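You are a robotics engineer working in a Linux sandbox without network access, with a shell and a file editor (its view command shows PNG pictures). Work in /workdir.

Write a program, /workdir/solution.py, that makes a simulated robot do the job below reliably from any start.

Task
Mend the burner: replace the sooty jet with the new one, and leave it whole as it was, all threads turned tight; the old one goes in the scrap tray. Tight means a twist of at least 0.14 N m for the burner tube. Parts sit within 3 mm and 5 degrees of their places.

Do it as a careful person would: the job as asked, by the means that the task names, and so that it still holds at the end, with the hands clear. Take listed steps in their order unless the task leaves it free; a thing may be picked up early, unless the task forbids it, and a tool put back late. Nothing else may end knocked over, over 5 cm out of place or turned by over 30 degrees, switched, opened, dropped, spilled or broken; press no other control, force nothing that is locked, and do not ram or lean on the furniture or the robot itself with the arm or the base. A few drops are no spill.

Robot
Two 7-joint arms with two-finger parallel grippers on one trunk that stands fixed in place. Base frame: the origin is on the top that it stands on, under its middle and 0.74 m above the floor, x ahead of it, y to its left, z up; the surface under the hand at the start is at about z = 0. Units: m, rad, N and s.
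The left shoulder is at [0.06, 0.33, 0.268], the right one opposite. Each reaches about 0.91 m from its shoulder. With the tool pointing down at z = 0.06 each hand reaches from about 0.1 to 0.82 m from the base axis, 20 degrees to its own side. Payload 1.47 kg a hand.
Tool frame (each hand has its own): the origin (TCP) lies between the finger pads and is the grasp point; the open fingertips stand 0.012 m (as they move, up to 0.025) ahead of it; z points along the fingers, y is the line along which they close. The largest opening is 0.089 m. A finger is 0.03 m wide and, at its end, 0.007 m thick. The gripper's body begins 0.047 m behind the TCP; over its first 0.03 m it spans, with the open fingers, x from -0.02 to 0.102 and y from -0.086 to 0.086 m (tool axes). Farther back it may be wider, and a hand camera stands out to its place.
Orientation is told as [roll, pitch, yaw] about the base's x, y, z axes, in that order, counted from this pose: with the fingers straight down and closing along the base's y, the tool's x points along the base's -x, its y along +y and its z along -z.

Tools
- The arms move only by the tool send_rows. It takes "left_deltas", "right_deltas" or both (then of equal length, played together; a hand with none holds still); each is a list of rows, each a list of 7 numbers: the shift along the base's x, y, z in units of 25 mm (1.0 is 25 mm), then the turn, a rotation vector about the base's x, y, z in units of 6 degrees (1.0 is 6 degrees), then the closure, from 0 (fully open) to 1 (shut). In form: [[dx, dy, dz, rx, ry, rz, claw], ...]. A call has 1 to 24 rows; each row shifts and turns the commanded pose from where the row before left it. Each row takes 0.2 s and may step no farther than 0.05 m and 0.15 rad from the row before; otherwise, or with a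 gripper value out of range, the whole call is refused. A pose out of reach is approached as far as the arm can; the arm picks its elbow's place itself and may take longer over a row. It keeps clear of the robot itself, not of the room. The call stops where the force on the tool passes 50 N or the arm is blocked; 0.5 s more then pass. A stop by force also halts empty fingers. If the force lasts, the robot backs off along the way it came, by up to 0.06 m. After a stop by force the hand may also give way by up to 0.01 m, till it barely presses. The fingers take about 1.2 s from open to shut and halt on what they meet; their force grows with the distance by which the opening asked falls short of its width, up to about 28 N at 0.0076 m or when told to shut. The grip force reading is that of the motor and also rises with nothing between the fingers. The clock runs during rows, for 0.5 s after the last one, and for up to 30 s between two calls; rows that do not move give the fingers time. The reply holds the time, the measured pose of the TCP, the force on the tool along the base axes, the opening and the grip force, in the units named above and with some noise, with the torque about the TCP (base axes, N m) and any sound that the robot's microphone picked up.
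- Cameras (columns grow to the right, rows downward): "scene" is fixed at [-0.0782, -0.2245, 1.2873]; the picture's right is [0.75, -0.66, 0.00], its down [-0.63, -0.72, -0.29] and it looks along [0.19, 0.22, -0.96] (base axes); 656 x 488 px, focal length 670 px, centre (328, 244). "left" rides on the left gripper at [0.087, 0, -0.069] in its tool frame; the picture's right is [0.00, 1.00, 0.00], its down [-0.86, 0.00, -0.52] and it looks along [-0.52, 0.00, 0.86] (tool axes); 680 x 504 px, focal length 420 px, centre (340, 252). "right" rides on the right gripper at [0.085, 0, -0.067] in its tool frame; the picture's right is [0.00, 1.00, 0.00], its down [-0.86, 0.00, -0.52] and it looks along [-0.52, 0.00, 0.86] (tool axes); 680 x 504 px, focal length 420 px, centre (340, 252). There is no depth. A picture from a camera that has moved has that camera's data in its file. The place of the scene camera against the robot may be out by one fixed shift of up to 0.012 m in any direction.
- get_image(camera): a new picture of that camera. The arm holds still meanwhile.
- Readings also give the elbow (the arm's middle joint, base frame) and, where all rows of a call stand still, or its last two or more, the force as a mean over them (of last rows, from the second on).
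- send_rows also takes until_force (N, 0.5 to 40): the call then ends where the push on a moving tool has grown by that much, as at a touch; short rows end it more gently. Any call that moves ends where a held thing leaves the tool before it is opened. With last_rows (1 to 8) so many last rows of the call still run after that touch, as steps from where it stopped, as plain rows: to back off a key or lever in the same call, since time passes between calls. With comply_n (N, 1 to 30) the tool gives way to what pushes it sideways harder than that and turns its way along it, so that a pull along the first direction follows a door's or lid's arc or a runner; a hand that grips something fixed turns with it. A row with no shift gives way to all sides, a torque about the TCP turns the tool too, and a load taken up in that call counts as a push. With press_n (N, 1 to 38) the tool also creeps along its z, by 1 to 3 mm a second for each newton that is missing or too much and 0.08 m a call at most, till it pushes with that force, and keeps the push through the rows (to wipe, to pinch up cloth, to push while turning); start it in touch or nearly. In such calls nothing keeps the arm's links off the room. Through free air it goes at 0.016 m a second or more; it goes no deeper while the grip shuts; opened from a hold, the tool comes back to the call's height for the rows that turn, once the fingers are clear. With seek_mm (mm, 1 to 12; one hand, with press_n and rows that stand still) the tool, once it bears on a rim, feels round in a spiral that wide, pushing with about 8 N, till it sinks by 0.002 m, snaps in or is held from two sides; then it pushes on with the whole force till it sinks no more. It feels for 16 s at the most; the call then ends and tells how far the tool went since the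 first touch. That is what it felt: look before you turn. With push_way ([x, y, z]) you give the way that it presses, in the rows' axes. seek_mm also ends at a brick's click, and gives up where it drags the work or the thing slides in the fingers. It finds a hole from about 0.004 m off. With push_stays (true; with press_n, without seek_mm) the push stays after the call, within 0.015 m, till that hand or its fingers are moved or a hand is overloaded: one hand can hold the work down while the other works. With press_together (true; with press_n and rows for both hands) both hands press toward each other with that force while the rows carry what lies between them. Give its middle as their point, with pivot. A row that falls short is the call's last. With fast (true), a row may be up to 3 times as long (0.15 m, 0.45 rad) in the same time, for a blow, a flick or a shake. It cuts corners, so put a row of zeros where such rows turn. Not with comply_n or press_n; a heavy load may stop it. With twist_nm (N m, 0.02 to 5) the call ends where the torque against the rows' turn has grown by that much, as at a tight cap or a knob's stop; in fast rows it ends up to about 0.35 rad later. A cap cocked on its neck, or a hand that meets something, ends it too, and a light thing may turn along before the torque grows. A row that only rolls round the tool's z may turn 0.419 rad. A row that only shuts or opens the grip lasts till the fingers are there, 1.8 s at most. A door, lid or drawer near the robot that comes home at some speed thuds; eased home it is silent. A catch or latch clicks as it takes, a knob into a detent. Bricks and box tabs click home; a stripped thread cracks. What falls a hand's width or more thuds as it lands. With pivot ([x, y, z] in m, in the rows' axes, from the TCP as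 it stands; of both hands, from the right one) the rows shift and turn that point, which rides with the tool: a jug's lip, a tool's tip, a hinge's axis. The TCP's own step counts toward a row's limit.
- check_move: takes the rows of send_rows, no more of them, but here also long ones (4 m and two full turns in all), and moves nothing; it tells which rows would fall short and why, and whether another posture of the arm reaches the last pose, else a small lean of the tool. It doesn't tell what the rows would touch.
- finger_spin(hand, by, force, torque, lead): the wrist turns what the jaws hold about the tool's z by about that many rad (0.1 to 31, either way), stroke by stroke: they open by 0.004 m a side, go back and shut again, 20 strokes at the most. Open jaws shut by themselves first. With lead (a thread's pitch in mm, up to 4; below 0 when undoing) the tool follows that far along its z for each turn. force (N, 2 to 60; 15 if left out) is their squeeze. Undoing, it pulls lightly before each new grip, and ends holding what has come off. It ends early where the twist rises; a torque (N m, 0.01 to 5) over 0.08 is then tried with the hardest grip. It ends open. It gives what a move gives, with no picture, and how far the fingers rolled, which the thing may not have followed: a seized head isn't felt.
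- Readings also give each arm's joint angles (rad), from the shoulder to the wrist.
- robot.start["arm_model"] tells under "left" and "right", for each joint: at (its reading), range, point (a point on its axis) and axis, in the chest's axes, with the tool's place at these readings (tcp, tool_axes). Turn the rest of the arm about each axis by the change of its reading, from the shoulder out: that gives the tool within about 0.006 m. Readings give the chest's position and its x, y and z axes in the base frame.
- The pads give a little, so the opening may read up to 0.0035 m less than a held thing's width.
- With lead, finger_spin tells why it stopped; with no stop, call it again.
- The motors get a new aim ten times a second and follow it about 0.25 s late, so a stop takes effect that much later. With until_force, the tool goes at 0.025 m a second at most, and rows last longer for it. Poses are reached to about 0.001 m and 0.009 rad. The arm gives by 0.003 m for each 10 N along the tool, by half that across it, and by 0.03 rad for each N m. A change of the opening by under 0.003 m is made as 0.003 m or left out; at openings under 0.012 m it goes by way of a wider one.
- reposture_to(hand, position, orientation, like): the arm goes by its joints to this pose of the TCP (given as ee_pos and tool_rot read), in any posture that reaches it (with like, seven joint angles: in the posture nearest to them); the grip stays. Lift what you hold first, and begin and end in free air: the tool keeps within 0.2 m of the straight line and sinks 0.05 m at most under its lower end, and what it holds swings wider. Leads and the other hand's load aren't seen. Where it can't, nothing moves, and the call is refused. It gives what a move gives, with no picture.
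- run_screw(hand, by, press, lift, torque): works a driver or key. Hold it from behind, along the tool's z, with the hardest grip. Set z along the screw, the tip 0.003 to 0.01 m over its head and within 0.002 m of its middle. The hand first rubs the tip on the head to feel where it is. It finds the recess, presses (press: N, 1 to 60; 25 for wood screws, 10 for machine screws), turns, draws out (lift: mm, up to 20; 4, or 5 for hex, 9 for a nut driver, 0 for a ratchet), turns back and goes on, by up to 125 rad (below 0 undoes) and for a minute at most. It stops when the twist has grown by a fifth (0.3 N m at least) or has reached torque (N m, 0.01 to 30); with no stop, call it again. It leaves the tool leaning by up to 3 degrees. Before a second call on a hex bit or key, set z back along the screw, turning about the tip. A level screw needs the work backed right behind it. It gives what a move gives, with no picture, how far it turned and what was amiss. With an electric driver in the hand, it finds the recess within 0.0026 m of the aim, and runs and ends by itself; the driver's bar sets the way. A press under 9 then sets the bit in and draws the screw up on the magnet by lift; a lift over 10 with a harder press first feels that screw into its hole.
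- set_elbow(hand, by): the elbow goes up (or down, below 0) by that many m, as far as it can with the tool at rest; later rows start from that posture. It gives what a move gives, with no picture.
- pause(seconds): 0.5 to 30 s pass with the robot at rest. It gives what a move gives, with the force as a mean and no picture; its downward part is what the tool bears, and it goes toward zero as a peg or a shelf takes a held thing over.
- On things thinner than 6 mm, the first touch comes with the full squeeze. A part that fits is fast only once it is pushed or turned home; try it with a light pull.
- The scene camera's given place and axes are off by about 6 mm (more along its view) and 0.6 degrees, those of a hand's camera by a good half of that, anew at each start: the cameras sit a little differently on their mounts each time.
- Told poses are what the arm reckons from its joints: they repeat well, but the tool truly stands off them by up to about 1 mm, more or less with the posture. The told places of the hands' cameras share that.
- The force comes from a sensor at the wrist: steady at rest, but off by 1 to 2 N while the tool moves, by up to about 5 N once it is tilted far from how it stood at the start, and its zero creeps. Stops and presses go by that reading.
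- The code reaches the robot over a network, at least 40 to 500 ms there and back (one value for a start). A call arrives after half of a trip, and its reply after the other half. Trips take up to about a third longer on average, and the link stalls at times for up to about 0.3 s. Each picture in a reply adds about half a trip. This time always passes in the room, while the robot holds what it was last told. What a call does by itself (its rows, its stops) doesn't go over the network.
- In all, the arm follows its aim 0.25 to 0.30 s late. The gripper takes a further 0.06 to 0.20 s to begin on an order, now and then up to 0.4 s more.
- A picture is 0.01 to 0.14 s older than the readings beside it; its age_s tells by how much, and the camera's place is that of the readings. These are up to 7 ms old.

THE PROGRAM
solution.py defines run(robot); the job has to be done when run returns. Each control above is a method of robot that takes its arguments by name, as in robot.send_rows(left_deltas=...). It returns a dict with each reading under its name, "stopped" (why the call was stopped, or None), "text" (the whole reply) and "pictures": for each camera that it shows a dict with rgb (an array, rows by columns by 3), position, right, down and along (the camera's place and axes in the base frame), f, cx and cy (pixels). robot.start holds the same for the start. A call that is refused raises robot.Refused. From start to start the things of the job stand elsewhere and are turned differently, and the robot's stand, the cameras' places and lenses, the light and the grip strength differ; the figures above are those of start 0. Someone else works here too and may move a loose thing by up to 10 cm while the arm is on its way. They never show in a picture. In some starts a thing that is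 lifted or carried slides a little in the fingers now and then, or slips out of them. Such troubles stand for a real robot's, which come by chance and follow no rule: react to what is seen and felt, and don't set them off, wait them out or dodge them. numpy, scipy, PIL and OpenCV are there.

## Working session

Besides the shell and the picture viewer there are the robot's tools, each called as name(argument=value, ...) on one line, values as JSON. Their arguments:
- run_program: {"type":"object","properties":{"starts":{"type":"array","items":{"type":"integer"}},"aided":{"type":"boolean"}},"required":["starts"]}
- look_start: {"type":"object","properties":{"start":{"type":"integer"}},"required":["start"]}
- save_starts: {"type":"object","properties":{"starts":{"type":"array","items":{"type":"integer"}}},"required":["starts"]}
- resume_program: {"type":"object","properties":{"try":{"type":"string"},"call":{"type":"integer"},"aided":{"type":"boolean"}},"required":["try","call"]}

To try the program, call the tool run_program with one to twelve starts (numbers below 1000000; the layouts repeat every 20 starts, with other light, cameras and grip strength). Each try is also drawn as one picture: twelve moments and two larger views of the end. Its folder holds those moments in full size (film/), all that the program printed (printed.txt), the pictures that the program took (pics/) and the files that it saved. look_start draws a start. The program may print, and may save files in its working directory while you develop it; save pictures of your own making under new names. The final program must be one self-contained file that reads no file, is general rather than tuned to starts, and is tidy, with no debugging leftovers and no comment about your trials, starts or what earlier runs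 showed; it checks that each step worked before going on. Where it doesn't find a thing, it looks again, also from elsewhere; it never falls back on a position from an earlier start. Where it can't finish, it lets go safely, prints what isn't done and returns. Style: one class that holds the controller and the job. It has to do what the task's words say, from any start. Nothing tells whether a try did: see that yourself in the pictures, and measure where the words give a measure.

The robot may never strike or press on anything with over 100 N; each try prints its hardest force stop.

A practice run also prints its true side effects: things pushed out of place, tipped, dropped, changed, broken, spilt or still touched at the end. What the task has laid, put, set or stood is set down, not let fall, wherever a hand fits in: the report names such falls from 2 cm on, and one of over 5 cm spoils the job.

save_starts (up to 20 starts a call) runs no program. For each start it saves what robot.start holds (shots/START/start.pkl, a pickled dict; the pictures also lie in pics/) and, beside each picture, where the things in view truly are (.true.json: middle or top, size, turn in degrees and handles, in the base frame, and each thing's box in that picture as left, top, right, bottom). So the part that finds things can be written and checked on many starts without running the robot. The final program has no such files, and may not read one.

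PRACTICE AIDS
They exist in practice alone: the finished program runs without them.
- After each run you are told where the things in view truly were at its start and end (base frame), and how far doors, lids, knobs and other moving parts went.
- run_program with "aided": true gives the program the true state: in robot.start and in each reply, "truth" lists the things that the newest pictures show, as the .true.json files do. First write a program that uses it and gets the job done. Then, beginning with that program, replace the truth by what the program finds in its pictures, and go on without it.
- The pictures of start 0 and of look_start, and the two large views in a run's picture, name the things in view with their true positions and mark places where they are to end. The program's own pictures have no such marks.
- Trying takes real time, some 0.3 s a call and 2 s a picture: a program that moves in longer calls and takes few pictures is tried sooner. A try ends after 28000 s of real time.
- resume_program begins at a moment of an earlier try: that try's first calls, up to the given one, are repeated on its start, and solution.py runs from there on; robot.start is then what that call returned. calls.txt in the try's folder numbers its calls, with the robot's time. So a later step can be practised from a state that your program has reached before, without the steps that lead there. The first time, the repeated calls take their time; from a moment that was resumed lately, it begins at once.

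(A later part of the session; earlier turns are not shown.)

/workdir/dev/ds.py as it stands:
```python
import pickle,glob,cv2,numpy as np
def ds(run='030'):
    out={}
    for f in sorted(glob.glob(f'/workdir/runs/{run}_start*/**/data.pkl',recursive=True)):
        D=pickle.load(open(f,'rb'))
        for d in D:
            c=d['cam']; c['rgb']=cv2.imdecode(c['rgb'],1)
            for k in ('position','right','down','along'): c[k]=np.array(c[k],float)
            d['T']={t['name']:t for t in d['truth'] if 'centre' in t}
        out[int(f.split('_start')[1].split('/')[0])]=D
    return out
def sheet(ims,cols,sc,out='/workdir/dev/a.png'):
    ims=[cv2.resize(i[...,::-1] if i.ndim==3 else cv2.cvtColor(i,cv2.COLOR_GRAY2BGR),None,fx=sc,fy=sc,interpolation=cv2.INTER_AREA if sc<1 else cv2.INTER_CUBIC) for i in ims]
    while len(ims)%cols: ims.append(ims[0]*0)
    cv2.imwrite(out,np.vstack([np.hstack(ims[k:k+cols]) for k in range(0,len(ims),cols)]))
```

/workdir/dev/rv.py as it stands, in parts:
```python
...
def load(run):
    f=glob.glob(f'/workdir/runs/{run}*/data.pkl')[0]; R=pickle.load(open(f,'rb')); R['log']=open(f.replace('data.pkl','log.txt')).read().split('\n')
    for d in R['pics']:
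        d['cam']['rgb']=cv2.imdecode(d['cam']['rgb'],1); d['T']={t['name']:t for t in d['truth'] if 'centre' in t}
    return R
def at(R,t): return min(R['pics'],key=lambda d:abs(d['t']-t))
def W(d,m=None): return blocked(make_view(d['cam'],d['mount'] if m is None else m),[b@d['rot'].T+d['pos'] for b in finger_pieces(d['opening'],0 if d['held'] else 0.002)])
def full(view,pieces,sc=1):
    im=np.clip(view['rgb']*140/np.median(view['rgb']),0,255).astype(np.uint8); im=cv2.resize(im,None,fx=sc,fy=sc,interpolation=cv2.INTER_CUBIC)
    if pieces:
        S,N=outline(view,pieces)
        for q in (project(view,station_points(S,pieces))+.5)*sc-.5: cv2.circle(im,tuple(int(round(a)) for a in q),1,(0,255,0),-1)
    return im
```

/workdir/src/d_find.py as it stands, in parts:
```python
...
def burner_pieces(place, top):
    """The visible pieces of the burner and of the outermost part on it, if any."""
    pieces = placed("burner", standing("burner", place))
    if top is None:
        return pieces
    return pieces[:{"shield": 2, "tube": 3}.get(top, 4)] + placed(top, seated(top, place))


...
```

```bash
cd /workdir; sed -n 1,420p src/e_job.py
```

```text
# ---------------------------------------------------------------------------------------------
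# The robot and its job

# Poses from which the right hand's camera looks over the table, above everything on it.
SURVEY = [(0.30, -0.22, 0.33, -30, 20), (0.30, 0.02, 0.33, -20, 20), (0.26, 0.25, 0.33, -40, 20),
          (0.18, 0.17, 0.33, -110, 20), (0.22, -0.06, 0.33, -110, 20), (0.52, -0.12, 0.33, 180, 15),
          (0.47, 0.15, 0.33, -160, 20)]
PARKED = {"left": (0.25, 0.58, 0.33, -127, 0), "right": (0.33, -0.36, 0.33, 180, 0)}
YAWS = range(0, 360, 30)
LEAST_QUALITY = {"burner": 0.42, "tray": 0.38, "shield": 0.33, "tube": 0.36, "old jet": 0.36, "new jet": 0.36}
TIGHT_TORQUE = 0.25
TRIES = 8


class Setback(Exception):
    """A step went wrong and may be tried again, once the parts named have been found anew."""

    def __init__(self, what, *parts):
        super().__init__(what)
        self.parts = parts


class BurnerRepair:
    """The right hand does the work and carries the camera; the left one holds the burner down."""

    def __init__(self, robot):
        self.robot, self.state = robot, robot.start
        self.aim, self.aim_axes = {}, {}
        self.opening = dict.fromkeys(SHOULDERS, FULL_OPENING)
        for hand in SHOULDERS:
            self.sync(hand)
        self.mount, self.grey = np.zeros(6), None
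        self.heights = self.room = None
        self.parts = {}
        self.fitted = ["old jet", "tube", "shield"]
        self.held = self.holder = self.grip = None
        self.vanes = None
        self.kept_free = np.zeros((0, 3))

    # -- Moving ---------------------------------------------------------------------------------

    def sync(self, hand):
        """Take the measured pose of the hand as its commanded one."""
        self.aim[hand], self.aim_axes[hand] = self.measured(hand)

    def measured(self, hand):
        place = np.array(self.state[f"{hand}_ee_pos"])
        axes = Rotation.from_euler("xyz", self.state[f"{hand}_tool_rot"]).as_matrix() @ POINTING_DOWN
        roll = np.degrees(self.state[f"{hand}_joint angles"][6]) * (1 if hand == "left" else -1)
        about = neutral_yaw(hand, place) + roll
        yaw = about + wrap(bearing(axes[:, 1]) - 90 - about)
        return np.array([*place, yaw, np.degrees(np.arctan2(axes[2, 0], -axes[2, 2]))]), axes

    def row(self, hand, shift=(0, 0, 0), turn=(0, 0, 0)):
        return [*(np.array(shift) / 0.025).tolist(), *(np.array(turn) / 6).tolist(),
                float(1 - self.opening[hand] / FULL_OPENING)]

    def rows_along(self, hand, path):
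        rows, place, axes = [], self.aim[hand][:3], self.aim_axes[hand]
        for pose in path:
            turn = Rotation.from_matrix(hand_axes(pose) @ axes.T).as_rotvec(degrees=True)
            rows.append(self.row(hand, pose[:3] - place, turn))
            place, axes = pose[:3], hand_axes(pose)
        return rows

    def send(self, hand, rows, **options):
        """Play the rows and tell whether they all ran. Losing the held part is a setback."""
        self.state = self.robot.send_rows(**{f"{hand}_deltas": rows}, **options)
        if self.held and not self.grips(self.holder, self.held):
            lost, self.held = self.held, None
            self.sync(hand)
            raise Setback(f"the {lost} slipped out of the fingers", lost)
        return not self.state["stopped"]

    def grips(self, hand, name):
        least, most = HANDLING[name]["widths"]
        return least < self.state[f"{hand}_opening"] < most and "left the tool" not in self.state["text"]

    def follow(self, hand, goals, step=0.04, **options):
        """Go straight from goal to goal, and tell whether the hand has arrived."""
        brisk = not options and not self.held and self.aim[hand][2] > 0.2 and min(goal[2] for goal in goals) > 0.2
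        path = interpolate([self.aim[hand], *goals], step, 15 if brisk else 7.5)
        for first in range(0, len(path), 24):
            part = path[first:first + 24]
            ran = self.send(hand, self.rows_along(hand, part), **({"fast": True} if brisk else options))
            self.aim[hand], self.aim_axes[hand] = part[-1], hand_axes(part[-1])
            gap = self.measured(hand)[0] - part[-1]
            if not ran or np.linalg.norm(gap[:3]) > 0.012 or np.abs(gap[3:]).max() > 6:
                self.sync(hand)
                return False
        return True

    def move(self, hand, *goals, step=0.04):
        if not self.follow(hand, goals, step):
            raise Setback(f"the {hand} hand did not get where it was sent")

    def feel(self, hand, goal, force=3.0, step=0.004):
        """Go gently toward the goal until something is touched; returns the distance left."""
        self.follow(hand, [goal], step, until_force=force)
        return np.linalg.norm((goal - self.aim[hand])[:3])

    def roll(self, angle, rate=22.0, **options):
        """Turn the right hand about its own axis, anticlockwise as seen from above."""
        count = int(np.ceil(abs(angle) / rate))
        turn = -self.aim_axes["right"][:, 2] * angle / count
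        ran = self.send("right", [self.row("right", turn=turn)] * count, **options)
        self.sync("right")
        return ran

    def press(self, force, seconds=1.0, **options):
        """Press straight down with the right hand, giving way sideways."""
        options = options or {"comply_n": 2}
        self.send("right", [self.row("right")] * round(seconds / 0.2), press_n=force, push_way=[0, 0, -1], **options)
        self.sync("right")

    def set_opening(self, hand, opening):
        self.opening[hand] = opening
        self.send(hand, [self.row(hand)])

    def release(self, hand, opening):
        self.held = None
        self.set_opening(hand, opening)
        self.sync(hand)

    # -- Keeping clear --------------------------------------------------------------------------

    def gap(self, points, ignore=()):
        """How near the points come to anything that stands on the table."""
        cells = np.clip(np.round((points - ROOM_CORNER) / CELL).astype(int), 0, np.array(self.room.shape) - 1)
        return min([self.room[tuple(cells.T)].min()] + [distance_to_part(points, name, pose)
                   for name, pose in self.everything().items() if name not in ignore and name != self.held])

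    def everything(self):
        return {**self.parts, **{name: seated(name, self.parts["burner"]) for name in self.fitted}}

    def clearance(self, path, opening, ignore=(), loaded=False):
        """How near a hand, and what it holds, comes to the table's things along the path."""
        shape = hand_points(opening)
        points = np.array([shape @ hand_axes(pose).T + pose[:3] for pose in path])
        over_table = points[:, shape[:, 2] < -0.02, 2].min()
        points = [points.reshape(-1, 3)]
        if loaded:
            points += [np.vstack(placed(self.held, carried(pose, self.grip))) for pose in path]
        return min(over_table, self.gap(np.vstack(points), ignore))

    def route(self, hand, goal):
        """The lowest way up, across and down to the goal that is clear of everything."""
        start, loaded = self.aim[hand], self.holder == hand and self.held is not None
        opening = HANDLING[self.held]["opening"] if loaded else max(self.opening[hand], 0.028)
        for height in np.arange(max(start[2], goal[2]), 0.40, 0.01):
            corners = [raised(start, height - start[2]), raised(goal, height - goal[2])]
            across = [corners[0], *interpolate(corners, 0.012, 8)]
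            if height > 0.03 and (self.room is None or self.clearance(across, opening, loaded=loaded) > 0.014):
                break
        else:
            corners = [raised(start, 0.40 - start[2]), raised(goal, 0.40 - goal[2])]
        return [*corners, goal]

    def travel(self, hand, goal):
        self.move(hand, *self.route(hand, unwound(hand, goal)))

    def in_reach(self, hand, corners):
        path = interpolate([self.aim[hand], *corners], 0.12, 40)[:24]
        return "every row is in reach" in self.robot.check_move(**{f"{hand}_deltas": self.rows_along(hand, path)})["text"]

    def choose(self, hand, poses, opening, hover=0.0, ignore=(), costs=None, least=0.002):
        """The best of the poses that is clear, also from the hover height down, and in reach."""
        ranked = []
        for index, pose in enumerate(poses):
            pose = unwound(hand, pose)
            twist = abs(pose[3] - neutral_yaw(hand, pose))
            room = self.clearance([raised(pose, up) for up in (0, 0.02, 0.05, 0.1)], opening, ignore)
            if twist < 168 and room > least:
                effort = abs(pose[3] - self.aim[hand][3]) + 4 * max(twist - 130, 0) + (costs[index] if costs else 0)
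                ranked.append((effort + 20000 * max(0.015 - room, 0), index, pose))
        for _, _, pose in sorted(ranked)[:14]:
            if self.in_reach(hand, [*self.route(hand, raised(pose, hover)), pose]):
                return pose
        return None

    def free_spots(self, radius, near):
        """Bare places with room for a thing of this radius that leave the later steps their room."""
        ground = GROUND[::3, ::3].reshape(-1, 3)
        taken = [GROUND[self.heights > 0], self.kept_free] + [
            np.vstack(placed(name, pose)) for name, pose in self.everything().items() if name != self.held]
        taken.append(np.array([pose[:3] for name, pose in self.parts.items() if name != self.held]))
        room = cKDTree(np.vstack(taken)[:, :2]).query(ground[:, :2])[0] - radius
        ground, room = ground[room > 0.008], room[room > 0.008]
        awkward = np.maximum(0.28 - np.linalg.norm(ground[:, :2] - SHOULDERS["right"], axis=1), 0)
        cost = np.linalg.norm(ground - near[:3] * [1, 1, 0], axis=1) + 5 * np.maximum(0.035 - room, 0) + 3 * awkward
        spots = []
        for spot in ground[np.argsort(cost)]:
            if all(apart(spot, other) > 0.04 for other in spots):
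                spots.append(spot)
            if len(spots) == 6:
                break
        return spots

    # -- Looking --------------------------------------------------------------------------------

    def look(self):
        """A picture from the right hand, its fingers masked."""
        view = make_view(self.robot.get_image(camera="right")["pictures"]["right"], self.mount)
        pose, axes = self.measured("right")
        fingers = finger_pieces(self.state["right_opening"], margin=0.0 if self.held else 0.002)
        view["load"] = placed(self.held, carried(pose, self.grip)) if self.held and self.holder == "right" else []
        self.last_view = blocked(view, [piece @ axes.T + pose[:3] for piece in fingers])
        return self.last_view

    def unhidden(self, views, name, place):
        """The views without what hides the named part: the held one and those nearer the camera."""
        own = ["burner", *self.fitted] if name == "burner" or name in self.fitted else [name]
        result = []
        for view in views:
            distance = np.linalg.norm(place[:3] - view["place"])
            pieces = [piece for other, pose in self.everything().items() if other not in (*own, self.held, "tray")
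                      and apart(pose, place) > RADIUS[other] and np.linalg.norm(pose[:3] - view["place"]) < distance
                      for piece in placed(other, pose)]
            result.append(blocked(view, pieces + view["load"]))
        return result

    def look_over_table(self):
        views = []
        for pose in sorted(SURVEY, key=SURVEY.index, reverse=self.aim["right"][3] < 260):
            pose = unwound("right", np.array(pose, float))
            if not self.held or self.clearance([pose], FULL_OPENING, loaded=True) > 0.01:
                self.travel("right", pose)
                views.append(self.look())
        return views

    def look_at(self, name, place, count=2):
        """Close pictures of a place, from different sides."""
        views, yaws = [], []
        near = 0.15 if "jet" in name else 0.22
        for _ in range(count):
            poses, costs = [], []
            for yaw, tilt, distance in itertools.product(YAWS, (10, 30), (near, near + 0.07, near + 0.15)):
                pose = aiming(place, distance, yaw, tilt)
                camera = pose[:3] + hand_axes(pose) @ CAMERA
                sight = place[:3] + np.linspace(0.25, 1, 20)[:, None] * (camera - place[:3])
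                if (all(abs(wrap(yaw - other)) > 50 for other in yaws) and self.gap(sight, self.own(name)) > 0.004
                        and (not self.held or self.clearance([pose], FULL_OPENING, loaded=True) > 0.015)):
                    poses.append(pose)
                    costs.append(1500 * distance)
            pose = self.choose("right", poses, FULL_OPENING, costs=costs, least=0.012)
            if pose is not None:
                self.travel("right", pose)
                views.append(self.look())
                yaws.append(pose[3])
        return views

    def own(self, name):
        return ("burner", *self.fitted) if name == "burner" or name in self.fitted else (name,)

    def confirm(self, name, views, span=0.008):
        """Check that a part still is about where it was, and note its exact pose."""
        if name == "burner" or name in self.fitted:
            name, top = "burner", self.fitted[-1] if self.fitted else None
            pose, views = self.parts[name], self.unhidden(views, name, self.parts[name])
            shift, _ = best_shift(views, burner_pieces(pose, top), level_shifts(span, 0.001))
            pose, quality = fit(views, lambda values: burner_pieces(values, top), pose + [*shift, 0, 0],
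                                [0.003, 0.003, 0, 0, 0])
        else:
            pose = self.parts[name]
            turns = (-10, 0, 10) if name == "tray" or abs(pose[4]) < 45 else (0,)
            pose, quality = match(self.unhidden(views, name, pose), name, [pose + [0, 0, 0, t, 0] for t in turns], span)
        self.note("confirm", name, pose, quality, views)
        if quality < LEAST_QUALITY[name]:
            raise Setback(f"the {name} is not where it was", name)
        self.parts[name] = pose

    def check_grip(self, view):
        """See how the held part sits in the fingers now."""
        pose = self.measured("right")[0]
        axes = hand_axes(pose)
        slides = np.array([[x, 0, z] for x in np.arange(-0.010, 0.0101, 0.001) for z in np.arange(-0.003, 0.0161, 0.001)])
        pieces = placed(self.held, carried(pose, self.grip))
        _, unmoved = best_shift([view], pieces, slides[np.linalg.norm(slides, axis=1) < 0.0015] @ axes.T)
        shift, share = best_shift([view], pieces, slides @ axes.T)
        start = self.grip + ([shift @ axes[:, 0], shift @ axes[:, 2], 0] if share > 1.15 * unmoved else 0)
        grip, quality = fit([view], lambda values: placed(self.held, carried(pose, values)), start, [0.0005, 0.0005, 1])
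        self.note("grip", self.held, carried(pose, grip), quality, [view], before=carried(pose, self.grip))
        if quality > 0.25:
            self.grip = grip

    def height_in_seat(self, name, views):
        """How far above its seat in the burner the pictures show a part, and how well it fits there."""
        pose = seated(name, self.parts["burner"])
        views = self.unhidden(views, name, pose)
        shift, _ = best_shift(views, placed(name, pose), np.arange(-0.003, 0.02, 0.0005)[:, None] * UP)
        found, quality = fit(views, lambda values: placed(name, values), pose + [*shift, 0, 0], [0, 0, 0.002, 0, 0], (3, 2))
        self.note("seat", name, found, quality, views)
        return found[2] - pose[2], quality

    def find(self, name, views=None):
        """Search the table for a part, and make sure of it from close by."""
        last = self.parts.pop(name, None) if name != "burner" else self.parts[name]
        for _ in range(2):
            views = views or self.look_over_table()
            for rough in self.likely_poses(name, views)[:3]:
                self.parts[name] = rough
                close = self.look_at(name, rough)
                if name == "burner":
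                    with contextlib.suppress(Setback):
                        return self.confirm(name, close)
                    continue
                floor = rough[2] - rest_poses(name, rough)[0 if abs(rough[4]) < 45 else -1][2]
                close = self.unhidden(close, name, rough)
                pose, quality = match(close, name, rest_poses(name, rough, floor), 0.008)
                self.note("find", name, pose, quality, close)
                if quality > LEAST_QUALITY[name]:
                    if name != "tray":
                        pose = max((pose, flipped(pose)), key=lambda end: foot_evidence(close, self.grey, name, end))
                    self.parts[name] = match(close, name, [pose], 0.002)[0]
                    return None
                del self.parts[name]
            views = None
        if name == "burner":
            self.parts[name] = last
        raise Setback(f"the {name} was not found", name)

    def coloured_places(self, name, views, height):
        radius = min(1.5 * RADIUS[name], 0.042)
        score = blob_map(views, [colour_mask(view, self.grey, name) for view in views], height, radius)
        if self.heights is not None:
            score *= self.heights < 0.06
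        return peaks(score, 4, 0.15)

    def likely_poses(self, name, views):
        """Rough poses at which the part may be, the best first."""
        if name == "burner":
            top = self.fitted[-1] if self.fitted else None
            found = [(best_shift(views, burner_pieces(place, top), level_shifts(0.03, 0.002)), place)
                     for place in self.coloured_places(name, views, 0.04)]
            return [standing(name, place + shift) for (shift, _), place in sorted(found, key=lambda entry: -entry[0][1])]
        if name == "new jet":
            return [rest_poses(name, place)[0] for place in self.coloured_places(name, views, 0.006)]
        if name == "tray":
            starts = [(place, 0.0, 0.012) for place in self.coloured_places(name, views, 0.01)]
        else:
            starts = [(place, 0.0, HALF_LENGTH[name]) for place in self.new_things(views)]
        found = [match(self.unhidden(views, name, place), name, rest_poses(name, place, floor), span)
                 for place, floor, span in starts]
        return [pose for pose, _ in sorted(found, key=lambda entry: -entry[1])]

    def new_things(self, views):
        """Places where something unknown stands on what was bare table."""
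        new = (carve_heights(views, self.grey) > 0) & ~ndimage.binary_dilation(self.heights > 0)
        new &= ~footprints(self.everything())
        labels, count = ndimage.label(ndimage.binary_dilation(new, iterations=2))
        islands = [GROUND[new & (labels == label)] for label in range(1, count + 1)]
        return [island.mean(0) for island in sorted(islands, key=len, reverse=True)[:6]]

    def note(self, *what, **more):
        pass

    # -- Handling -------------------------------------------------------------------------------

    def pick(self, name, ways, hand="right"):
        """Grip a part in the best of the (yaw, tilt) ways; False if none of them is possible."""
        part, opening = self.everything()[name], HANDLING[name]["opening"]
        hover = HANDLING[name]["depth"] + 0.022
        grasp = self.choose(hand, [grasp_pose(name, part, *way) for way in ways], opening, hover, self.own(name),
                            costs=[ways.index(way) if abs(part[4]) < 45 else 0 for way in ways])
        if grasp is None:
            return False
        self.opening[hand] = opening
        self.travel(hand, raised(grasp, hover))
        if hand == "right":
            self.confirm(name, [self.look()])
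            now = self.everything()[name]
            grasp = grasp_pose(name, now, grasp[3] + wrap(now[3] - part[3]), grasp[4])
            part = now
        self.close_on(name, part, grasp, hand)
        return True

    def close_on(self, name, part, grasp, hand="right"):
        """Go down round a part and shut the fingers on it."""
        self.move(hand, raised(grasp, HANDLING[name]["depth"] + 0.008))
        left = self.feel(hand, grasp, step=0.005)
        if left > 0.003:
            raise Setback(f"the fingers met something on the way down to the {name}", self.own(name)[0])
        if left > 0:
            self.move(hand, raised(self.aim[hand], 0.001))
        self.set_opening(hand, 0.0)
        if not self.grips(hand, name):
            self.release(hand, HANDLING[name]["opening"])
            raise Setback(f"the fingers missed the {name}", self.own(name)[0])
        self.held, self.holder, self.grip = name, hand, grip_of(self.measured(hand)[0], part)

    def set_down(self, placements):
        """Set the held part down in the best of the (spot, yaw, tilt) ways, and let go of it."""
        name, hand = self.held, self.holder
        opening = HANDLING[name]["opening"]
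        poses = [self.resting(*placement) for placement in placements]
        goal = self.choose(hand, poses, opening, 0.025, costs=[8.0 * index for index in range(len(poses))])
        if goal is None:
            raise Setback(f"there is no room to set the {name} down")
        self.travel(hand, raised(goal, 0.025))
        if self.feel(hand, raised(goal, -0.006), force=2.5, step=0.003) == 0:
            raise Setback(f"the {name} did not meet the table")
        self.parts[name] = carried(self.aim[hand], self.grip)
        self.parts[name] = min(rest_poses(name, self.parts[name]),
                               key=lambda pose: -part_axes(pose)[:, 2] @ part_axes(self.parts[name])[:, 2])
        self.release(hand, opening)
        self.move(hand, raised(self.aim[hand], HANDLING[name]["depth"] + 0.022))
        if hand == "right":
            self.confirm(name, [self.look()], span=0.014)

    def resting(self, spot, yaw, tilt):
        """The hand's pose in which the held part, or else a fingertip, just touches the table at the spot."""
        pose = holding(self.grip, spot, yaw, tilt)
        tips = np.vstack(finger_pieces(2 * RADIUS[self.held])) @ hand_axes(pose).T + pose[:3]
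        return raised(pose, -np.vstack([*placed(self.held, carried(pose, self.grip)), tips])[:, 2].min())

    def take_to_stand(self, name):
        """Grip a part such that the hand can hold it upright, first laying it anew if need be."""
        for _ in range(4):
```

```bash
cd /workdir; sed -n 421,830p src/e_job.py; cat dev/hook.py dev/vt.py dev/rv.py
```

```text
            heading, pitch = self.parts[name][3:]
            if pitch > 45 and self.pick(name, [(yaw, 0) for yaw in YAWS]):
                return
            if abs(pitch) < 45 and self.pick(name, [(heading, 45), (heading, 55)]):
                return
            self.lay_anew(name)
        raise Setback(f"the {name} cannot be taken", name)

    def lay_anew(self, name):
        """Lay a part where, and pointing as, the slanted right hand can take it."""
        heading, pitch = self.parts[name][3:]
        if abs(pitch) < 45:
            ways = [(heading + turn, tilt) for tilt in (0, 15, -15, 30) for turn in (0, 180)]
        else:
            ways = [(yaw, tilt) for tilt in ((0, 15, -15) if pitch > 0 else (-30,)) for yaw in YAWS]
        if not self.pick(name, ways):
            self.park("right")
            if not self.pick(name, ways, "left"):
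                raise Setback(f"neither hand gets at the {name}", name)
        hand = self.holder
        tilt = self.aim[hand][4] if pitch > -45 else 55
        placements = []
        for spot in self.free_spots(HALF_LENGTH[name] + 0.03, self.parts["burner"]):
            for yaw in YAWS:
                part = carried(self.resting(spot, yaw, tilt), self.grip)
                part = min(rest_poses(name, part), key=lambda pose: -part_axes(pose)[:, 2] @ part_axes(part)[:, 2])
                grasp = unwound("right", grasp_pose(name, part, part[3], 45 if pitch < 45 else 0))
                if (self.clearance([grasp], HANDLING[name]["opening"]) > 0.012
                        and abs(grasp[3] - neutral_yaw("right", grasp)) < 110):
                    placements.append((spot, yaw, tilt))
        self.set_down(placements)
        if hand == "left":
            self.park("left")
            self.confirm(name, self.look_at(name, self.parts[name], 1), span=0.014)

    def stand_aside(self):
        """Stand the held part on a free spot near the burner."""
        tilt = self.grip[2] - 90
        yaws = [self.aim["right"][3] + turn for turn in range(0, 360, 45)]
        spots = self.free_spots(RADIUS[self.held] + 0.015, self.parts["burner"])
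        self.set_down([(spot, yaw, tilt) for spot in spots for yaw in yaws])

    def take_from_above(self, name):
        """Grip a standing shield or tube with an upright hand, standing it up first if it has fallen."""
        while not self.held or abs(self.grip[2] - 90) > 15:
            if self.held:
                self.stand_aside()
            self.take_to_stand(name)

    def line_up(self, yaws, hover):
        """Hold the part upright over its seat in the burner; returns the hand's pose at the seat."""
        name = self.held

        def seat(yaw):
            return holding(self.grip, seated(name, self.parts["burner"]), yaw, self.grip[2] - 90)

        goal = self.choose("right", [seat(yaw) for yaw in yaws], HANDLING[name]["opening"], hover,
                           self.own("burner"), least=-0.005)
        if goal is None:
            raise Setback(f"the {name} cannot be brought over the burner")
        self.travel("right", raised(goal, hover))
        view, before = self.look(), self.parts["burner"]
        self.check_grip(view)
        view["load"] = placed(name, carried(self.aim["right"], self.grip))
        self.confirm("burner", [view])
        if abs(goal[4]) > 20 and apart(before, self.parts["burner"]) < 0.003:
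            self.parts["burner"] = before
        self.move("right", raised(seat(goal[3]), hover))
        return seat(goal[3])

    def park(self, hand):
        self.travel(hand, np.array(PARKED[hand], float))

    # -- The steps of the job -------------------------------------------------------------------

    def survey(self):
        """Find the burner, true up the camera on it, map the table, and find the tray and the new jet."""
        self.room = self.heights = None
        for hand in SHOULDERS:
            self.move(hand, raised(self.aim[hand], max(0.34 - self.aim[hand][2], 0)))
        self.park("left")
        views = self.look_over_table()
        self.grey = table_colour(views)
        found = [calibrate(views, place, self.mount) for place in self.coloured_places("burner", views, 0.04)]
        burner, mount, quality = max(found, key=lambda entry: entry[2], default=(None, None, 0))
        self.note("survey", "burner", burner, quality, views)
        if quality < LEAST_QUALITY["burner"]:
            raise Setback("the burner was not found")
        self.parts = {"burner": burner}
        self.map_table(views, mount)
        views += self.look_at("burner", burner + [0, 0, 0.05, 0, 0], count=3)
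        self.parts["burner"], mount, quality = calibrate(views, burner, self.mount)
        self.note("calibrated", "burner", self.parts["burner"], quality, views)
        if quality < LEAST_QUALITY["burner"]:
            raise Setback("the burner has moved")
        self.map_table(views, mount)
        self.vanes = vane_bearing(views[-3:], seated("shield", self.parts["burner"]))
        for name in ("tray", "new jet"):
            poses = self.likely_poses(name, views)
            if not poses:
                raise Setback(f"the {name} was not found")
            self.parts[name] = poses[0]
        self.map_table(views, mount)
        self.keep_room_free()

    def map_table(self, views, mount):
        """Work out how far each point over the table is from anything but the parts of the job."""
        self.mount = mount
        for view in views:
            correct_view(view, mount)
        self.heights = carve_heights(views, self.grey)
        self.heights[footprints(self.parts)] = 0
        solid = self.heights[..., None] > CELL * np.arange(LEVELS + 12)
        solid[:, np.flatnonzero((self.heights == 0).any(0))[-1]:] = False
        self.room = ndimage.distance_transform_edt(~solid, CELL) - CELL / 2

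    def keep_room_free(self):
        """Note where the hands will have to be low later on, so that nothing is set down there."""
        burner = self.parts["burner"]
        inserting = [holding([-0.009, 0.022], seated("new jet", burner), yaw, -45) for yaw in (95, 115, 135)]
        poses = [self.holding_down(95), max(inserting, key=lambda pose: self.clearance([pose], 0.028, self.own("burner")))]
        points = np.vstack([hand_points(FULL_OPENING) @ hand_axes(pose).T + pose[:3] for pose in poses])
        self.kept_free = points[points[:, 2] < 0.125]

    def holding_down(self, side):
        """The left hand's pose round the burner's body, coming from that side."""
        middle = self.parts["burner"][:3] + 0.008 * toward(side) + 0.002 * UP
        return holding([0.015, 0.017], middle, side + 180, -42)

    def take_off_shield(self):
        if "shield" in self.fitted:
            if not self.pick("shield", [(yaw, 0) for yaw in YAWS]):
                raise Setback("the hand does not get at the shield")
            self.fitted.remove("shield")
        if self.held:
            self.stand_aside()

    def roll_range(self):
        """The least and greatest yaw between which the hand can turn over the tube."""
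        grasp = grasp_pose("tube", seated("tube", self.parts["burner"]), 0, 0)
        yaws = neutral_yaw("right", grasp) + np.arange(-132, 133, 12)
        clear = [self.clearance([grasp + [0, 0, 0, yaw, 0]], HANDLING["tube"]["opening"], self.own("burner")) > 0.004
                 for yaw in yaws]
        labels, count = ndimage.label(clear)
        if not count:
            raise Setback("the hand does not get at the tube")
        return yaws[labels == np.bincount(labels)[1:].argmax() + 1][[0, -1]]

    def regrip_tube(self, yaw):
        """Take a new grip on the tube in the burner, at the start of a stroke."""
        self.release("right", HANDLING["tube"]["opening"])
        self.roll(yaw - self.aim["right"][3])
        self.confirm("burner", [self.look()], span=0.004)
        self.move("right", grasp_pose("tube", seated("tube", self.parts["burner"]), yaw, 0))
        self.set_opening("right", 0.0)
        self.held = "tube"

    def take_off_tube(self):
        if "tube" in self.fitted:
            low, high = self.roll_range()
            if not self.pick("tube", [(low, 0)]):
                raise Setback("the hand does not get at the tube")
            for _ in range(int(2400 / (high - low + 1)) + 1):
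                self.press(10)
                self.roll(high - low, press_n=10, comply_n=2)
                self.press(1)
                if self.feel("right", raised(self.aim["right"], 0.010), force=4.5, step=0.002) == 0:
                    break
                self.regrip_tube(low)
            else:
                raise Setback("the tube does not come off")
            self.grip = grip_of(self.aim["right"], raised(seated("tube", self.parts["burner"]), 0.014))
            self.fitted.remove("tube")
        if self.held:
            self.stand_aside()

    def pull_old_jet(self):
        """Draw the jet out of its socket while the left hand holds the burner down."""
        sides = sorted(range(70, 125, 10), key=lambda side: abs(side - 95) / 2000 - min(
            self.clearance([self.holding_down(side)], FULL_OPENING, self.own("burner")), 0.012))
        jet, opening = seated("old jet", self.parts["burner"]), HANDLING["old jet"]["opening"]
        for side in sides:
            grasps = [grasp_pose("old jet", jet, side + turn, -12) for turn in (0, 15)]
            grasp = self.choose("right", grasps, opening, 0.08, self.own("burner"), least=-0.005)
            if grasp is not None:
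                break
        else:
            raise Setback("the hand does not get at the old jet")
        self.opening["right"] = opening
        self.travel("right", raised(grasp, 0.08))

        def behind(distance):
            pose = unwound("left", self.holding_down(side))
            return pose - [*hand_axes(pose)[:, 2] * distance, 0, 0]

        self.opening["left"] = FULL_OPENING
        self.travel("left", behind(0.16))
        try:
            self.move("left", behind(0.07))
            self.confirm("burner", [self.look()])
            self.move("left", behind(0.025))
            if self.feel("left", behind(0), force=4, step=0.005) > 0.004:
                raise Setback("the left hand met something on its way to the burner", "burner")
            self.set_opening("left", 0.0)
            if not 0.070 < self.state["left_opening"] < 0.083:
                raise Setback("the left hand missed the burner", "burner")
            self.move("right", raised(grasp, 0.04))
            self.confirm("burner", [self.look()], span=0.004)
            jet = seated("old jet", self.parts["burner"])
            self.close_on("old jet", jet, grasp_pose("old jet", jet, *grasp[3:]))
            self.fitted.remove("old jet")
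            self.move("right", raised(self.aim["right"], 0.03), step=0.004)
        finally:
            self.set_opening("left", FULL_OPENING)
            self.sync("left")
            self.move("left", behind(0.16))
            self.park("left")

    def scrap_old_jet(self):
        name = "old jet"
        if name in self.fitted:
            self.pull_old_jet()
        elif not self.held:
            if self.in_tray():
                return
            heading, pitch = self.parts[name][3:]
            yaws = (heading, heading + 180) if abs(pitch) < 45 else YAWS
            ways = [(yaw, tilt) for tilt in (0, 15, -15, 30) for yaw in yaws]
            if not self.pick(name, ways):
                self.lay_anew(name)
                raise Setback("the old jet had to be laid anew")
        tilt = self.aim["right"][4] if abs(self.grip[2] - self.aim["right"][4] - 90) > 45 else self.grip[2] - 90

        def in_tray(yaw):
            return raised(self.resting(self.parts["tray"] * [1, 1, 0, 0, 0], yaw, tilt), 0.004)

        goal = self.choose("right", [in_tray(yaw) for yaw in YAWS], HANDLING[name]["opening"], 0.04, ("tray",))
        if goal is None:
            raise Setback("the hand does not get at the tray")
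        self.travel("right", raised(goal, 0.04))
        self.confirm("tray", [self.look()], span=0.012)
        goal = unwound("right", in_tray(goal[3]))
        self.move("right", raised(goal, 0.02))
        self.feel("right", raised(goal, -0.005), force=2.5, step=0.003)
        self.release("right", HANDLING[name]["opening"])
        self.move("right", raised(self.aim["right"], 0.06))
        tray = self.parts["tray"]
        self.parts[name], quality = match([self.look()], name, rest_poses(name, tray, 0.004), 0.03)
        self.note("in tray", name, self.parts[name], quality, [])
        if quality < LEAST_QUALITY[name] or not self.in_tray():
            raise Setback("the old jet is not seen in the tray", name)

    def in_tray(self):
        return np.abs((self.parts["old jet"] - self.parts["tray"])[:3] @ part_axes(self.parts["tray"])).max() < 0.038

    def start_new_jet(self):
        """Stand the new jet in the mouth of the socket."""
        name = "new jet"
        if not self.held:
            self.find(name)
            self.take_to_stand(name)
        seat = self.line_up(range(0, 360, 15), hover=0.026)
        self.feel("right", seat, step=0.002)
        self.press(7)
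        if self.aim["right"][2] - seat[2] > 0.0075:
            self.press(8, seek_mm=4)
        self.press(1)
        if self.aim["right"][2] - seat[2] > 0.0085:
            raise Setback("the new jet did not find its socket")
        self.release("right", HANDLING[name]["opening"])
        self.move("right", raised(self.aim["right"], 0.04))
        del self.parts[name]
        self.fitted.append(name)

    def fit_new_jet(self):
        name = "new jet"
        if name not in self.fitted:
            self.start_new_jet()
        hover, opening = 0.045, HANDLING[name]["opening"]
        jet = seated(name, self.parts["burner"])
        grasp = self.choose("right", [grasp_pose(name, jet, yaw, 0) for yaw in YAWS], opening, hover, self.own(name))
        if grasp is None:
            raise Setback("the hand does not get at the new jet")
        self.travel("right", raised(grasp, hover))
        view = self.look()
        self.confirm("burner", [view])
        height, quality = self.height_in_seat(name, [view])
        if quality < LEAST_QUALITY[name]:
            self.fitted.remove(name)
            raise Setback("the new jet does not stand in its socket", name)
        jet = raised(seated(name, self.parts["burner"]), height)
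        self.close_on(name, jet, grasp_pose(name, jet, grasp[3], 0))
        for force in (18, 24, 30):
            self.press(force, 1.6)
            if "snap" in self.state["text"]:
                break
        self.press(1)
        self.release("right", opening)
        self.move("right", raised(grasp, hover))
        view = self.look()
        self.confirm("burner", [view])
        if self.height_in_seat(name, [view])[0] > 0.0025:
            raise Setback("the new jet is not home")

    def screw_on_tube(self):
        low, high = self.roll_range()
        if "tube" not in self.fitted:
            self.take_from_above("tube")
            seat = self.line_up([high, high - 60, high - 120], hover=0.050)
            self.move("right", raised(seat, 0.03))
            self.feel("right", seat, step=0.003)
            self.press(10)
            if self.aim["right"][2] - seat[2] > 0.008:
                self.press(10, seek_mm=4)
            del self.parts["tube"]
            self.fitted.append("tube")
        elif not self.pick("tube", [(high, 0)]):
            raise Setback("the hand does not get at the tube")
        for _ in range(int(2400 / (high - low + 1)) + 2):
            self.press(10)
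            free = self.roll(low - self.aim["right"][3], rate=15, press_n=10, comply_n=2, twist_nm=0.08)
            if not free and self.tighten(low - 25):
                break
            self.press(1, 0.6)
            self.regrip_tube(high)
        else:
            raise Setback("the tube does not get tight")
        self.press(1)
        self.release("right", HANDLING["tube"]["opening"])
        self.move("right", raised(self.aim["right"], 0.05))
        view = self.look()
        self.confirm("burner", [view])
        if self.height_in_seat("tube", [view])[0] > 0.0025:
            raise Setback("the tube is not home")

    def tighten(self, limit):
        """Turn on in small steps while reading the twist; tells whether the tube is tight."""
        torques = []
        while len(torques) < 12 and self.aim["right"][3] > limit:
            self.roll(-4, press_n=10, comply_n=2)
            torques.append(self.state["right_ft_torque"][2])
            if len(torques) > 1 and min(torques[-2:]) >= TIGHT_TORQUE:
                break
        self.note("torques", torques)
        return len(torques) > 1 and min(torques[-2:]) >= (TIGHT_TORQUE if len(torques) < 12 else 0.18)

    def put_shield_back(self):
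        name = "shield"
        self.take_from_above(name)
        vanes = vane_bearing([self.last_view], self.parts[name])
        yaw = self.aim["right"][3] + wrap(self.vanes - vanes, 120)
        seat = self.line_up([yaw, yaw + 120, yaw - 120], hover=0.105)
        self.move("right", raised(seat, 0.098))
        self.feel("right", raised(seat, -0.004), step=0.005)
        self.press(4)
        if self.aim["right"][2] - seat[2] > 0.003:
            self.press(8, seek_mm=5)
        self.press(1)
        self.release("right", HANDLING[name]["opening"])
        self.move("right", raised(self.aim["right"], 0.07))
        del self.parts[name]
        self.fitted.append(name)
        view = self.look()
        self.confirm("burner", [view])
        if self.height_in_seat(name, [view])[0] > 0.0025:
            raise Setback("the shield is not home")

    # -- The job --------------------------------------------------------------------------------

    def attempt(self, step):
        """Do a step, and after a setback look again and take it up where it stands."""
        missing = []
        for tries_left in reversed(range(TRIES)):
            try:
                while missing:
                    self.find(missing[-1])
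                    missing.pop()
                return step()
            except Setback as setback:
                print(f"Setback: {setback}.")
                if not tries_left:
                    raise
                missing += [name for name in setback.parts if name not in missing]
        return None

    def run(self):
        steps = [("find the parts", self.survey),
                 ("take the wind shield off", self.take_off_shield),
                 ("unscrew the burner tube", self.take_off_tube),
                 ("put the sooty jet in the scrap tray", self.scrap_old_jet),
                 ("fit the new jet", self.fit_new_jet),
                 ("screw the burner tube on tight", self.screw_on_tube),
                 ("put the wind shield back", self.put_shield_back)]
        try:
            while steps:
                self.attempt(steps[0][1])
                steps.pop(0)
            print("The burner is mended.")
        except (Setback, self.robot.Refused):
            print("Not done: " + "; ".join(what for what, _ in steps) + ".")
        self.move("right", raised(self.aim["right"], 0.33 - self.aim["right"][2]))


def run(robot):
    BurnerRepair(robot).run()


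# ---- development hook
import pickle, time, traceback
np.set_printoptions(suppress=True, precision=1, linewidth=200)
TN = {"shield": "wind shield", "tube": "burner tube", "old jet": "sooty jet", "new jet": "new jet", "burner": "bench burner", "tray": "scrap tray"}
class Tap:
    def __init__(s, r): s.r = r; s.start = r.start; s.Refused = r.Refused; s.truth = {}; s.log = []; s.pics = []; s.t = 0; s.job = None
    def __getattr__(s, n):
        def f(**k):
            o = getattr(s.r, n)(**k); s.t = o.get('time_s', s.t)
            for t in o.get('truth', []):
                if 'centre' in t: s.truth[t['name']] = t
            if n == 'get_image':
                c = dict(o['pictures']['right']); c['rgb'] = cv2.imencode('.png', c['rgb'])[1]; j = s.job
                s.pics.append(dict(cam=c, truth=o.get('truth', []), pos=j.measured('right')[0][:3], rot=j.measured('right')[1], opening=j.state['right_opening'], mount=j.mount.copy(), held=j.held, grip=j.grip, fitted=list(j.fitted), parts=dict(j.parts), t=s.t))
                s.say(f'pic {len(s.pics)-1}')
            elif n == 'check_move':
                if 'every row' not in o['text']: s.say('check: ' + o['text'][:150])
            else:
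                h = 'left' if 'left_deltas' in k else 'right'; x = [l for l in o['text'].split('\n') if not l.startswith(('left_', 'right_', 'time_s', 'chest', 'right joints', 'left joints'))]
                s.say(f"{h[0]} n{len(k.get(h+'_deltas',[]))} {({a:b for a,b in k.items() if 'deltas' not in a and a!='push_way'}) or ''} p={np.array(o[h+'_ee_pos'])*1000} r={np.degrees(o[h+'_tool_rot'])} F={o[h+'_wrist_force']} Tz={o[h+'_ft_torque'][2]} op={o[h+'_opening']*1000:.1f} q7={np.degrees(o[h+'_joint angles'][6]):.0f} " + ' | '.join(x)[:160])
            return o
        return f
    def say(s, x): s.log.append(f'{s.t:6.1f} {x}')
class Dev(BurnerRepair):
    def err(s, name, pose):
        t = s.robot.truth.get(TN[name])
        if t is None or pose is None: return ''
        return f"err {(pose[:3]-t['centre'])*1000} true yaw {t['yaw']} tilt {t['tilt']}"
    def note(s, what, name=None, pose=None, q=0, views=None, before=None):
        if what == 'torques': s.robot.say(f'# torques {name}'); return
        s.robot.say(f"# {what} {name} {None if pose is None else pose*[1e3,1e3,1e3,1,1]} q={q:.2f} {s.err(name,pose)}" + ('' if before is None else f' BEFORE {s.err(name,before)}'))
    def attempt(s, step):
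        s.robot.say('## ' + step.__name__)
        if step.__name__ == STOP: raise KeyboardInterrupt
        def wrapped():
            try: return step()
            except Setback as e: s.robot.say(f'#! {e}'); raise
        return super().attempt(wrapped)
    def find(s, name, *a):
        try: return super().find(name, *a)
        except Setback as e: s.robot.say(f'#! {e}'); raise
STOP = None
def run(robot):
    tap = Tap(robot); job = tap.job = Dev(tap)
    try: job.run()
    except KeyboardInterrupt: pass
    except Exception: print(traceback.format_exc()[-900:])
    print('t', tap.t)
    open('log.txt', 'w').write('\n'.join(tap.log) + '\n')
    pickle.dump(dict(pics=tap.pics, heights=job.heights, grey=job.grey, parts=job.parts, kept=job.kept_free), open('data.pkl', 'wb'))
import sys,glob; sys.path.insert(0,'/workdir/dev')
from ds import *
for f in sorted(glob.glob('/workdir/src/[a-d]_*.py')): exec(open(f).read())
np.set_printoptions(suppress=True,precision=2,linewidth=200)
def V(d,mount=np.zeros(6)): return blocked(make_view(d['cam'],mount),[b@d['rot'].T+d['pos'] for b in finger_pieces(d['opening'],0.002)])
def draw(view,pieces,half=None,sc=3):
    P,N=outline(view,pieces); P=station_points(P,pieces); px=project(view,P); c=px.mean(0) if len(px) else np.array([340,252]); half=half or 110
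    u0,v0=c-half; M=np.array([[sc,0,-u0*sc],[0,sc,-v0*sc]],float)
    im=cv2.warpAffine(np.clip(view['rgb']*150/np.median(view['rgb']),0,255).astype(np.uint8),M,(int(2*half*sc),)*2,flags=cv2.INTER_CUBIC)
    for q in px@M[:,:2].T+M[:,2]: cv2.circle(im,tuple(int(round(a)) for a in q),1,(0,255,0),-1)
    return im
def hmap(H): return cv2.applyColorMap(np.clip(np.sqrt(H[::-1,::-1]/0.3)*255,0,255).astype(np.uint8),cv2.COLORMAP_TURBO)[...,::-1]
from vt import *
import glob,re
TN = {"shield": "wind shield", "tube": "burner tube", "old jet": "sooty jet", "new jet": "new jet", "burner": "bench burner", "tray": "scrap tray"}
def load(run):
    f=glob.glob(f'/workdir/runs/{run}*/data.pkl')[0]; R=pickle.load(open(f,'rb')); R['log']=open(f.replace('data.pkl','log.txt')).read().split('\n')
    for d in R['pics']:
        d['cam']['rgb']=cv2.imdecode(d['cam']['rgb'],1); d['T']={t['name']:t for t in d['truth'] if 'centre' in t}
    return R
def at(R,t): return min(R['pics'],key=lambda d:abs(d['t']-t))
def W(d,m=None): return blocked(make_view(d['cam'],d['mount'] if m is None else m),[b@d['rot'].T+d['pos'] for b in finger_pieces(d['opening'],0 if d['held'] else 0.002)])
def full(view,pieces,sc=1):
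    im=np.clip(view['rgb']*140/np.median(view['rgb']),0,255).astype(np.uint8); im=cv2.resize(im,None,fx=sc,fy=sc,interpolation=cv2.INTER_CUBIC)
    if pieces:
        S,N=outline(view,pieces)
        for q in (project(view,station_points(S,pieces))+.5)*sc-.5: cv2.circle(im,tuple(int(round(a)) for a in q),1,(0,255,0),-1)
    return im
```

```bash
cd /workdir; grep -E '^ *[0-9.]+ (#|pic)' runs/031*/log.txt | grep -v ' pic ' | cut -c1-140 | head -50; cat dev/ds.py
```

```text
   0.0 ## survey
  20.6 # survey burner [334.5 146.8  38.    0.   90. ] q=0.61 err [-0.5  1.8  0. ] true yaw -90.0 tilt 0
  32.9 # calibrated burner [334.9 145.9  38.    0.   90. ] q=0.59 err [-0.1  0.9  0. ] true yaw -90.0 tilt 0
  32.9 ## take_off_shield
  41.1 # confirm burner [334.7 146.9  38.    0.   90. ] q=0.62 err [-0.3  1.9  0. ] true yaw -90.0 tilt 0
  55.2 # confirm shield [185.6 106.3  51.    0.   90. ] q=0.51 err [-0.4  2.3  0. ] true yaw -90.0 tilt 0
  55.2 ## take_off_tube
  60.9 # confirm burner [335.3 144.8  38.    0.   90. ] q=0.53 err [ 0.3 -0.2  0. ] true yaw -90.0 tilt 0
  77.3 # confirm burner [335.  141.6  38.    0.   90. ] q=0.36 err [ 0.  -0.4  0. ] true yaw -92.0 tilt 0
  77.3 #! the burner is not where it was
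 104.1 # confirm burner [334.9 141.5  38.    0.   90. ] q=0.46 err [-0.1 -0.5  0. ] true yaw -92.0 tilt 0
 109.8 # confirm burner [335.2 141.2  38.    0.   90. ] q=0.49 err [ 0.2 -0.8  0. ] true yaw -92.0 tilt 0
 126.7 # confirm burner [336.4 137.7  38.    0.   90. ] q=0.42 err [ 1.4 -0.3  0. ] true yaw -93.0 tilt 0
 126.7 #! the burner is not where it was
 151.4 # confirm burner [335.8 138.3  38.    0.   90. ] q=0.45 err [0.8 0.3 0. ] true yaw -93.0 tilt 0
 157.3 # confirm burner [336.1 137.7  38.    0.   90. ] q=0.46 err [ 1.1 -0.3  0. ] true yaw -93.0 tilt 0
 173.8 # confirm burner [335.5 136.   38.    0.   90. ] q=0.39 err [ 0.5 -1.   0. ] true yaw -93.0 tilt 0
 173.8 #! the burner is not where it was
 199.2 # confirm burner [335.3 136.7  38.    0.   90. ] q=0.47 err [ 0.3 -0.3  0. ] true yaw -93.0 tilt 0
 204.9 # confirm burner [335.7 135.7  38.    0.   90. ] q=0.49 err [ 0.7 -1.3  0. ] true yaw -93.0 tilt 0
 221.5 # confirm burner [333.8 132.7  38.    0.   90. ] q=0.39 err [ 0.8 -0.3  0. ] true yaw -96.0 tilt 0
 221.5 #! the burner is not where it was
 247.1 # confirm burner [333.1 133.3  38.    0.   90. ] q=0.45 err [0.1 0.3 0. ] true yaw -96.0 tilt 0
 252.8 # confirm burner [334.  132.4  38.    0.   90. ] q=0.49 err [ 1.  -0.6  0. ] true yaw -96.0 tilt 0
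 275.5 # confirm tube [424.8 -75.6  40.    0.   90. ] q=0.67 err [-0.2  0.4  0. ] true yaw 104.0 tilt 0
 275.5 ## scrap_old_jet
 287.8 # confirm burner [333.2 132.   38.    0.   90. ] q=0.47 err [ 0.2 -0.   0. ] true yaw -96.0 tilt 0
 293.7 # confirm burner [332.5 132.9  38.    0.   90. ] q=0.38 err [-0.5  0.9  0. ] true yaw -96.0 tilt 0
 299.9 #! the burner is not where it was
 326.4 # confirm burner [333.6 131.7  38.    0.   90. ] q=0.36 err [ 0.6 -0.3  0. ] true yaw -96.0 tilt 0
 331.7 # confirm burner [ 356.5 -251.1   38.     0.    90. ] q=0.16 err [  23.5 -383.1    0. ] true yaw -96.0 tilt 0
 334.2 # confirm burner [556.9 -22.   38.    0.   90. ] q=0.26 err [ 223.9 -154.     0. ] true yaw -96.0 tilt 0
 357.9 # confirm burner [331.2 133.2  38.    0.   90. ] q=0.37 err [-1.8  1.2  0. ] true yaw -96.0 tilt 0
 363.6 # confirm burner [ 355.7 -240.1   38.     0.    90. ] q=0.15 err [  22.7 -372.1    0. ] true yaw -96.0 tilt 0
 366.1 # confirm burner [557.1 -21.3  38.    0.   90. ] q=0.25 err [ 224.1 -153.3    0. ] true yaw -96.0 tilt 0
 366.1 #! the burner was not found
 388.8 # confirm burner [331.4 133.   38.    0.   90. ] q=0.36 err [-1.6  1.   0. ] true yaw -96.0 tilt 0
 392.8 # confirm burner [332.  133.1  38.    0.   90. ] q=0.36 err [-1.   1.1  0. ] true yaw -96.0 tilt 0
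 398.8 # confirm burner [ 355.7 -239.7   38.     0.    90. ] q=0.14 err [  22.7 -371.7    0. ] true yaw -96.0 tilt 0
 425.9 # confirm burner [334.  130.6  38.    0.   90. ] q=0.36 err [ 1.  -1.4  0. ] true yaw -96.0 tilt 0
 431.1 # confirm burner [ 356.7 -250.4   38.     0.    90. ] q=0.16 err [  23.7 -382.4    0. ] true yaw -96.0 tilt 0
 434.5 # confirm burner [547.9 -28.2  38.    0.   90. ] q=0.20 err [ 214.9 -160.2    0. ] true yaw -96.0 tilt 0
 434.5 #! the burner was not found
 455.9 # confirm burner [331.7 133.1  38.    0.   90. ] q=0.37 err [-1.3  1.1  0. ] true yaw -96.0 tilt 0
 459.7 # confirm burner [331.1 133.   38.    0.   90. ] q=0.39 err [-1.9  1.   0. ] true yaw -96.0 tilt 0
 465.7 # confirm burner [ 356.  -240.5   38.     0.    90. ] q=0.14 err [  23.  -372.5    0. ] true yaw -96.0 tilt 0
 492.1 # confirm burner [333.8 130.8  38.    0.   90. ] q=0.35 err [ 0.8 -1.2  0. ] true yaw -96.0 tilt 0
 495.9 # confirm burner [332.1 131.6  38.    0.   90. ] q=0.35 err [-0.9 -0.4  0. ] true yaw -96.0 tilt 0
 501.9 # confirm burner [ 355.6 -240.7   38.     0.    90. ] q=0.14 err [  22.6 -372.7    0. ] true yaw -96.0 tilt 0
 501.9 #! the burner was not found
import pickle,glob,cv2,numpy as np
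def ds(run='030'):
    out={}
    for f in sorted(glob.glob(f'/workdir/runs/{run}_start*/**/data.pkl',recursive=True)):
        D=pickle.load(open(f,'rb'))
        for d in D:
            c=d['cam']; c['rgb']=cv2.imdecode(c['rgb'],1)
            for k in ('position','right','down','along'): c[k]=np.array(c[k],float)
            d['T']={t['name']:t for t in d['truth'] if 'centre' in t}
        out[int(f.split('_start')[1].split('/')[0])]=D
    return out
def sheet(ims,cols,sc,out='/workdir/dev/a.png'):
    ims=[cv2.resize(i[...,::-1] if i.ndim==3 else cv2.cvtColor(i,cv2.COLOR_GRAY2BGR),None,fx=sc,fy=sc,interpolation=cv2.INTER_AREA if sc<1 else cv2.INTER_CUBIC) for i in ims]
    while len(ims)%cols: ims.append(ims[0]*0)
    cv2.imwrite(out,np.vstack([np.hstack(ims[k:k+cols]) for k in range(0,len(ims),cols)]))
```

```bash
cd /workdir/dev; cat > t1.py <<'E'
from rv import *
R=load('031')
print([(i,round(d['t']),len(d['fitted'])) for i,d in enumerate(R['pics'])][:40])
E
python t1.py
```

```text
[(0, 7, 3), (1, 10, 3), (2, 12, 3), (3, 14, 3), (4, 16, 3), (5, 18, 3), (6, 21, 3), (7, 26, 3), (8, 29, 3), (9, 33, 3), (10, 41, 3), (11, 55, 2), (12, 61, 2), (13, 77, 2), (14, 82, 2), (15, 84, 2), (16, 86, 2), (17, 89, 2), (18, 91, 2), (19, 94, 2), (20, 96, 2), (21, 101, 2), (22, 104, 2), (23, 110, 2), (24, 127, 2), (25, 131, 2), (26, 133, 2), (27, 136, 2), (28, 138, 2), (29, 140, 2), (30, 142, 2), (31, 144, 2), (32, 148, 2), (33, 151, 2), (34, 157, 2), (35, 174, 2), (36, 178, 2), (37, 180, 2), (38, 183, 2), (39, 185, 2)]
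```

```bash
cd /workdir/dev; cat > t1.py <<'E'
from rv import *
R=load('031')
ims=[]
for t in (77.3,287.8,293.7,326.4):
    d=at(R,t); v=W(d); c=np.array(d['T']['bench burner']['centre']) if 'bench burner' in d['T'] else d['parts']['burner']
    ims.append(full(v,burner_pieces(c,d['fitted'][-1])))
sheet(ims,2,1)
E
python t1.py
```

```text
(no output)
```

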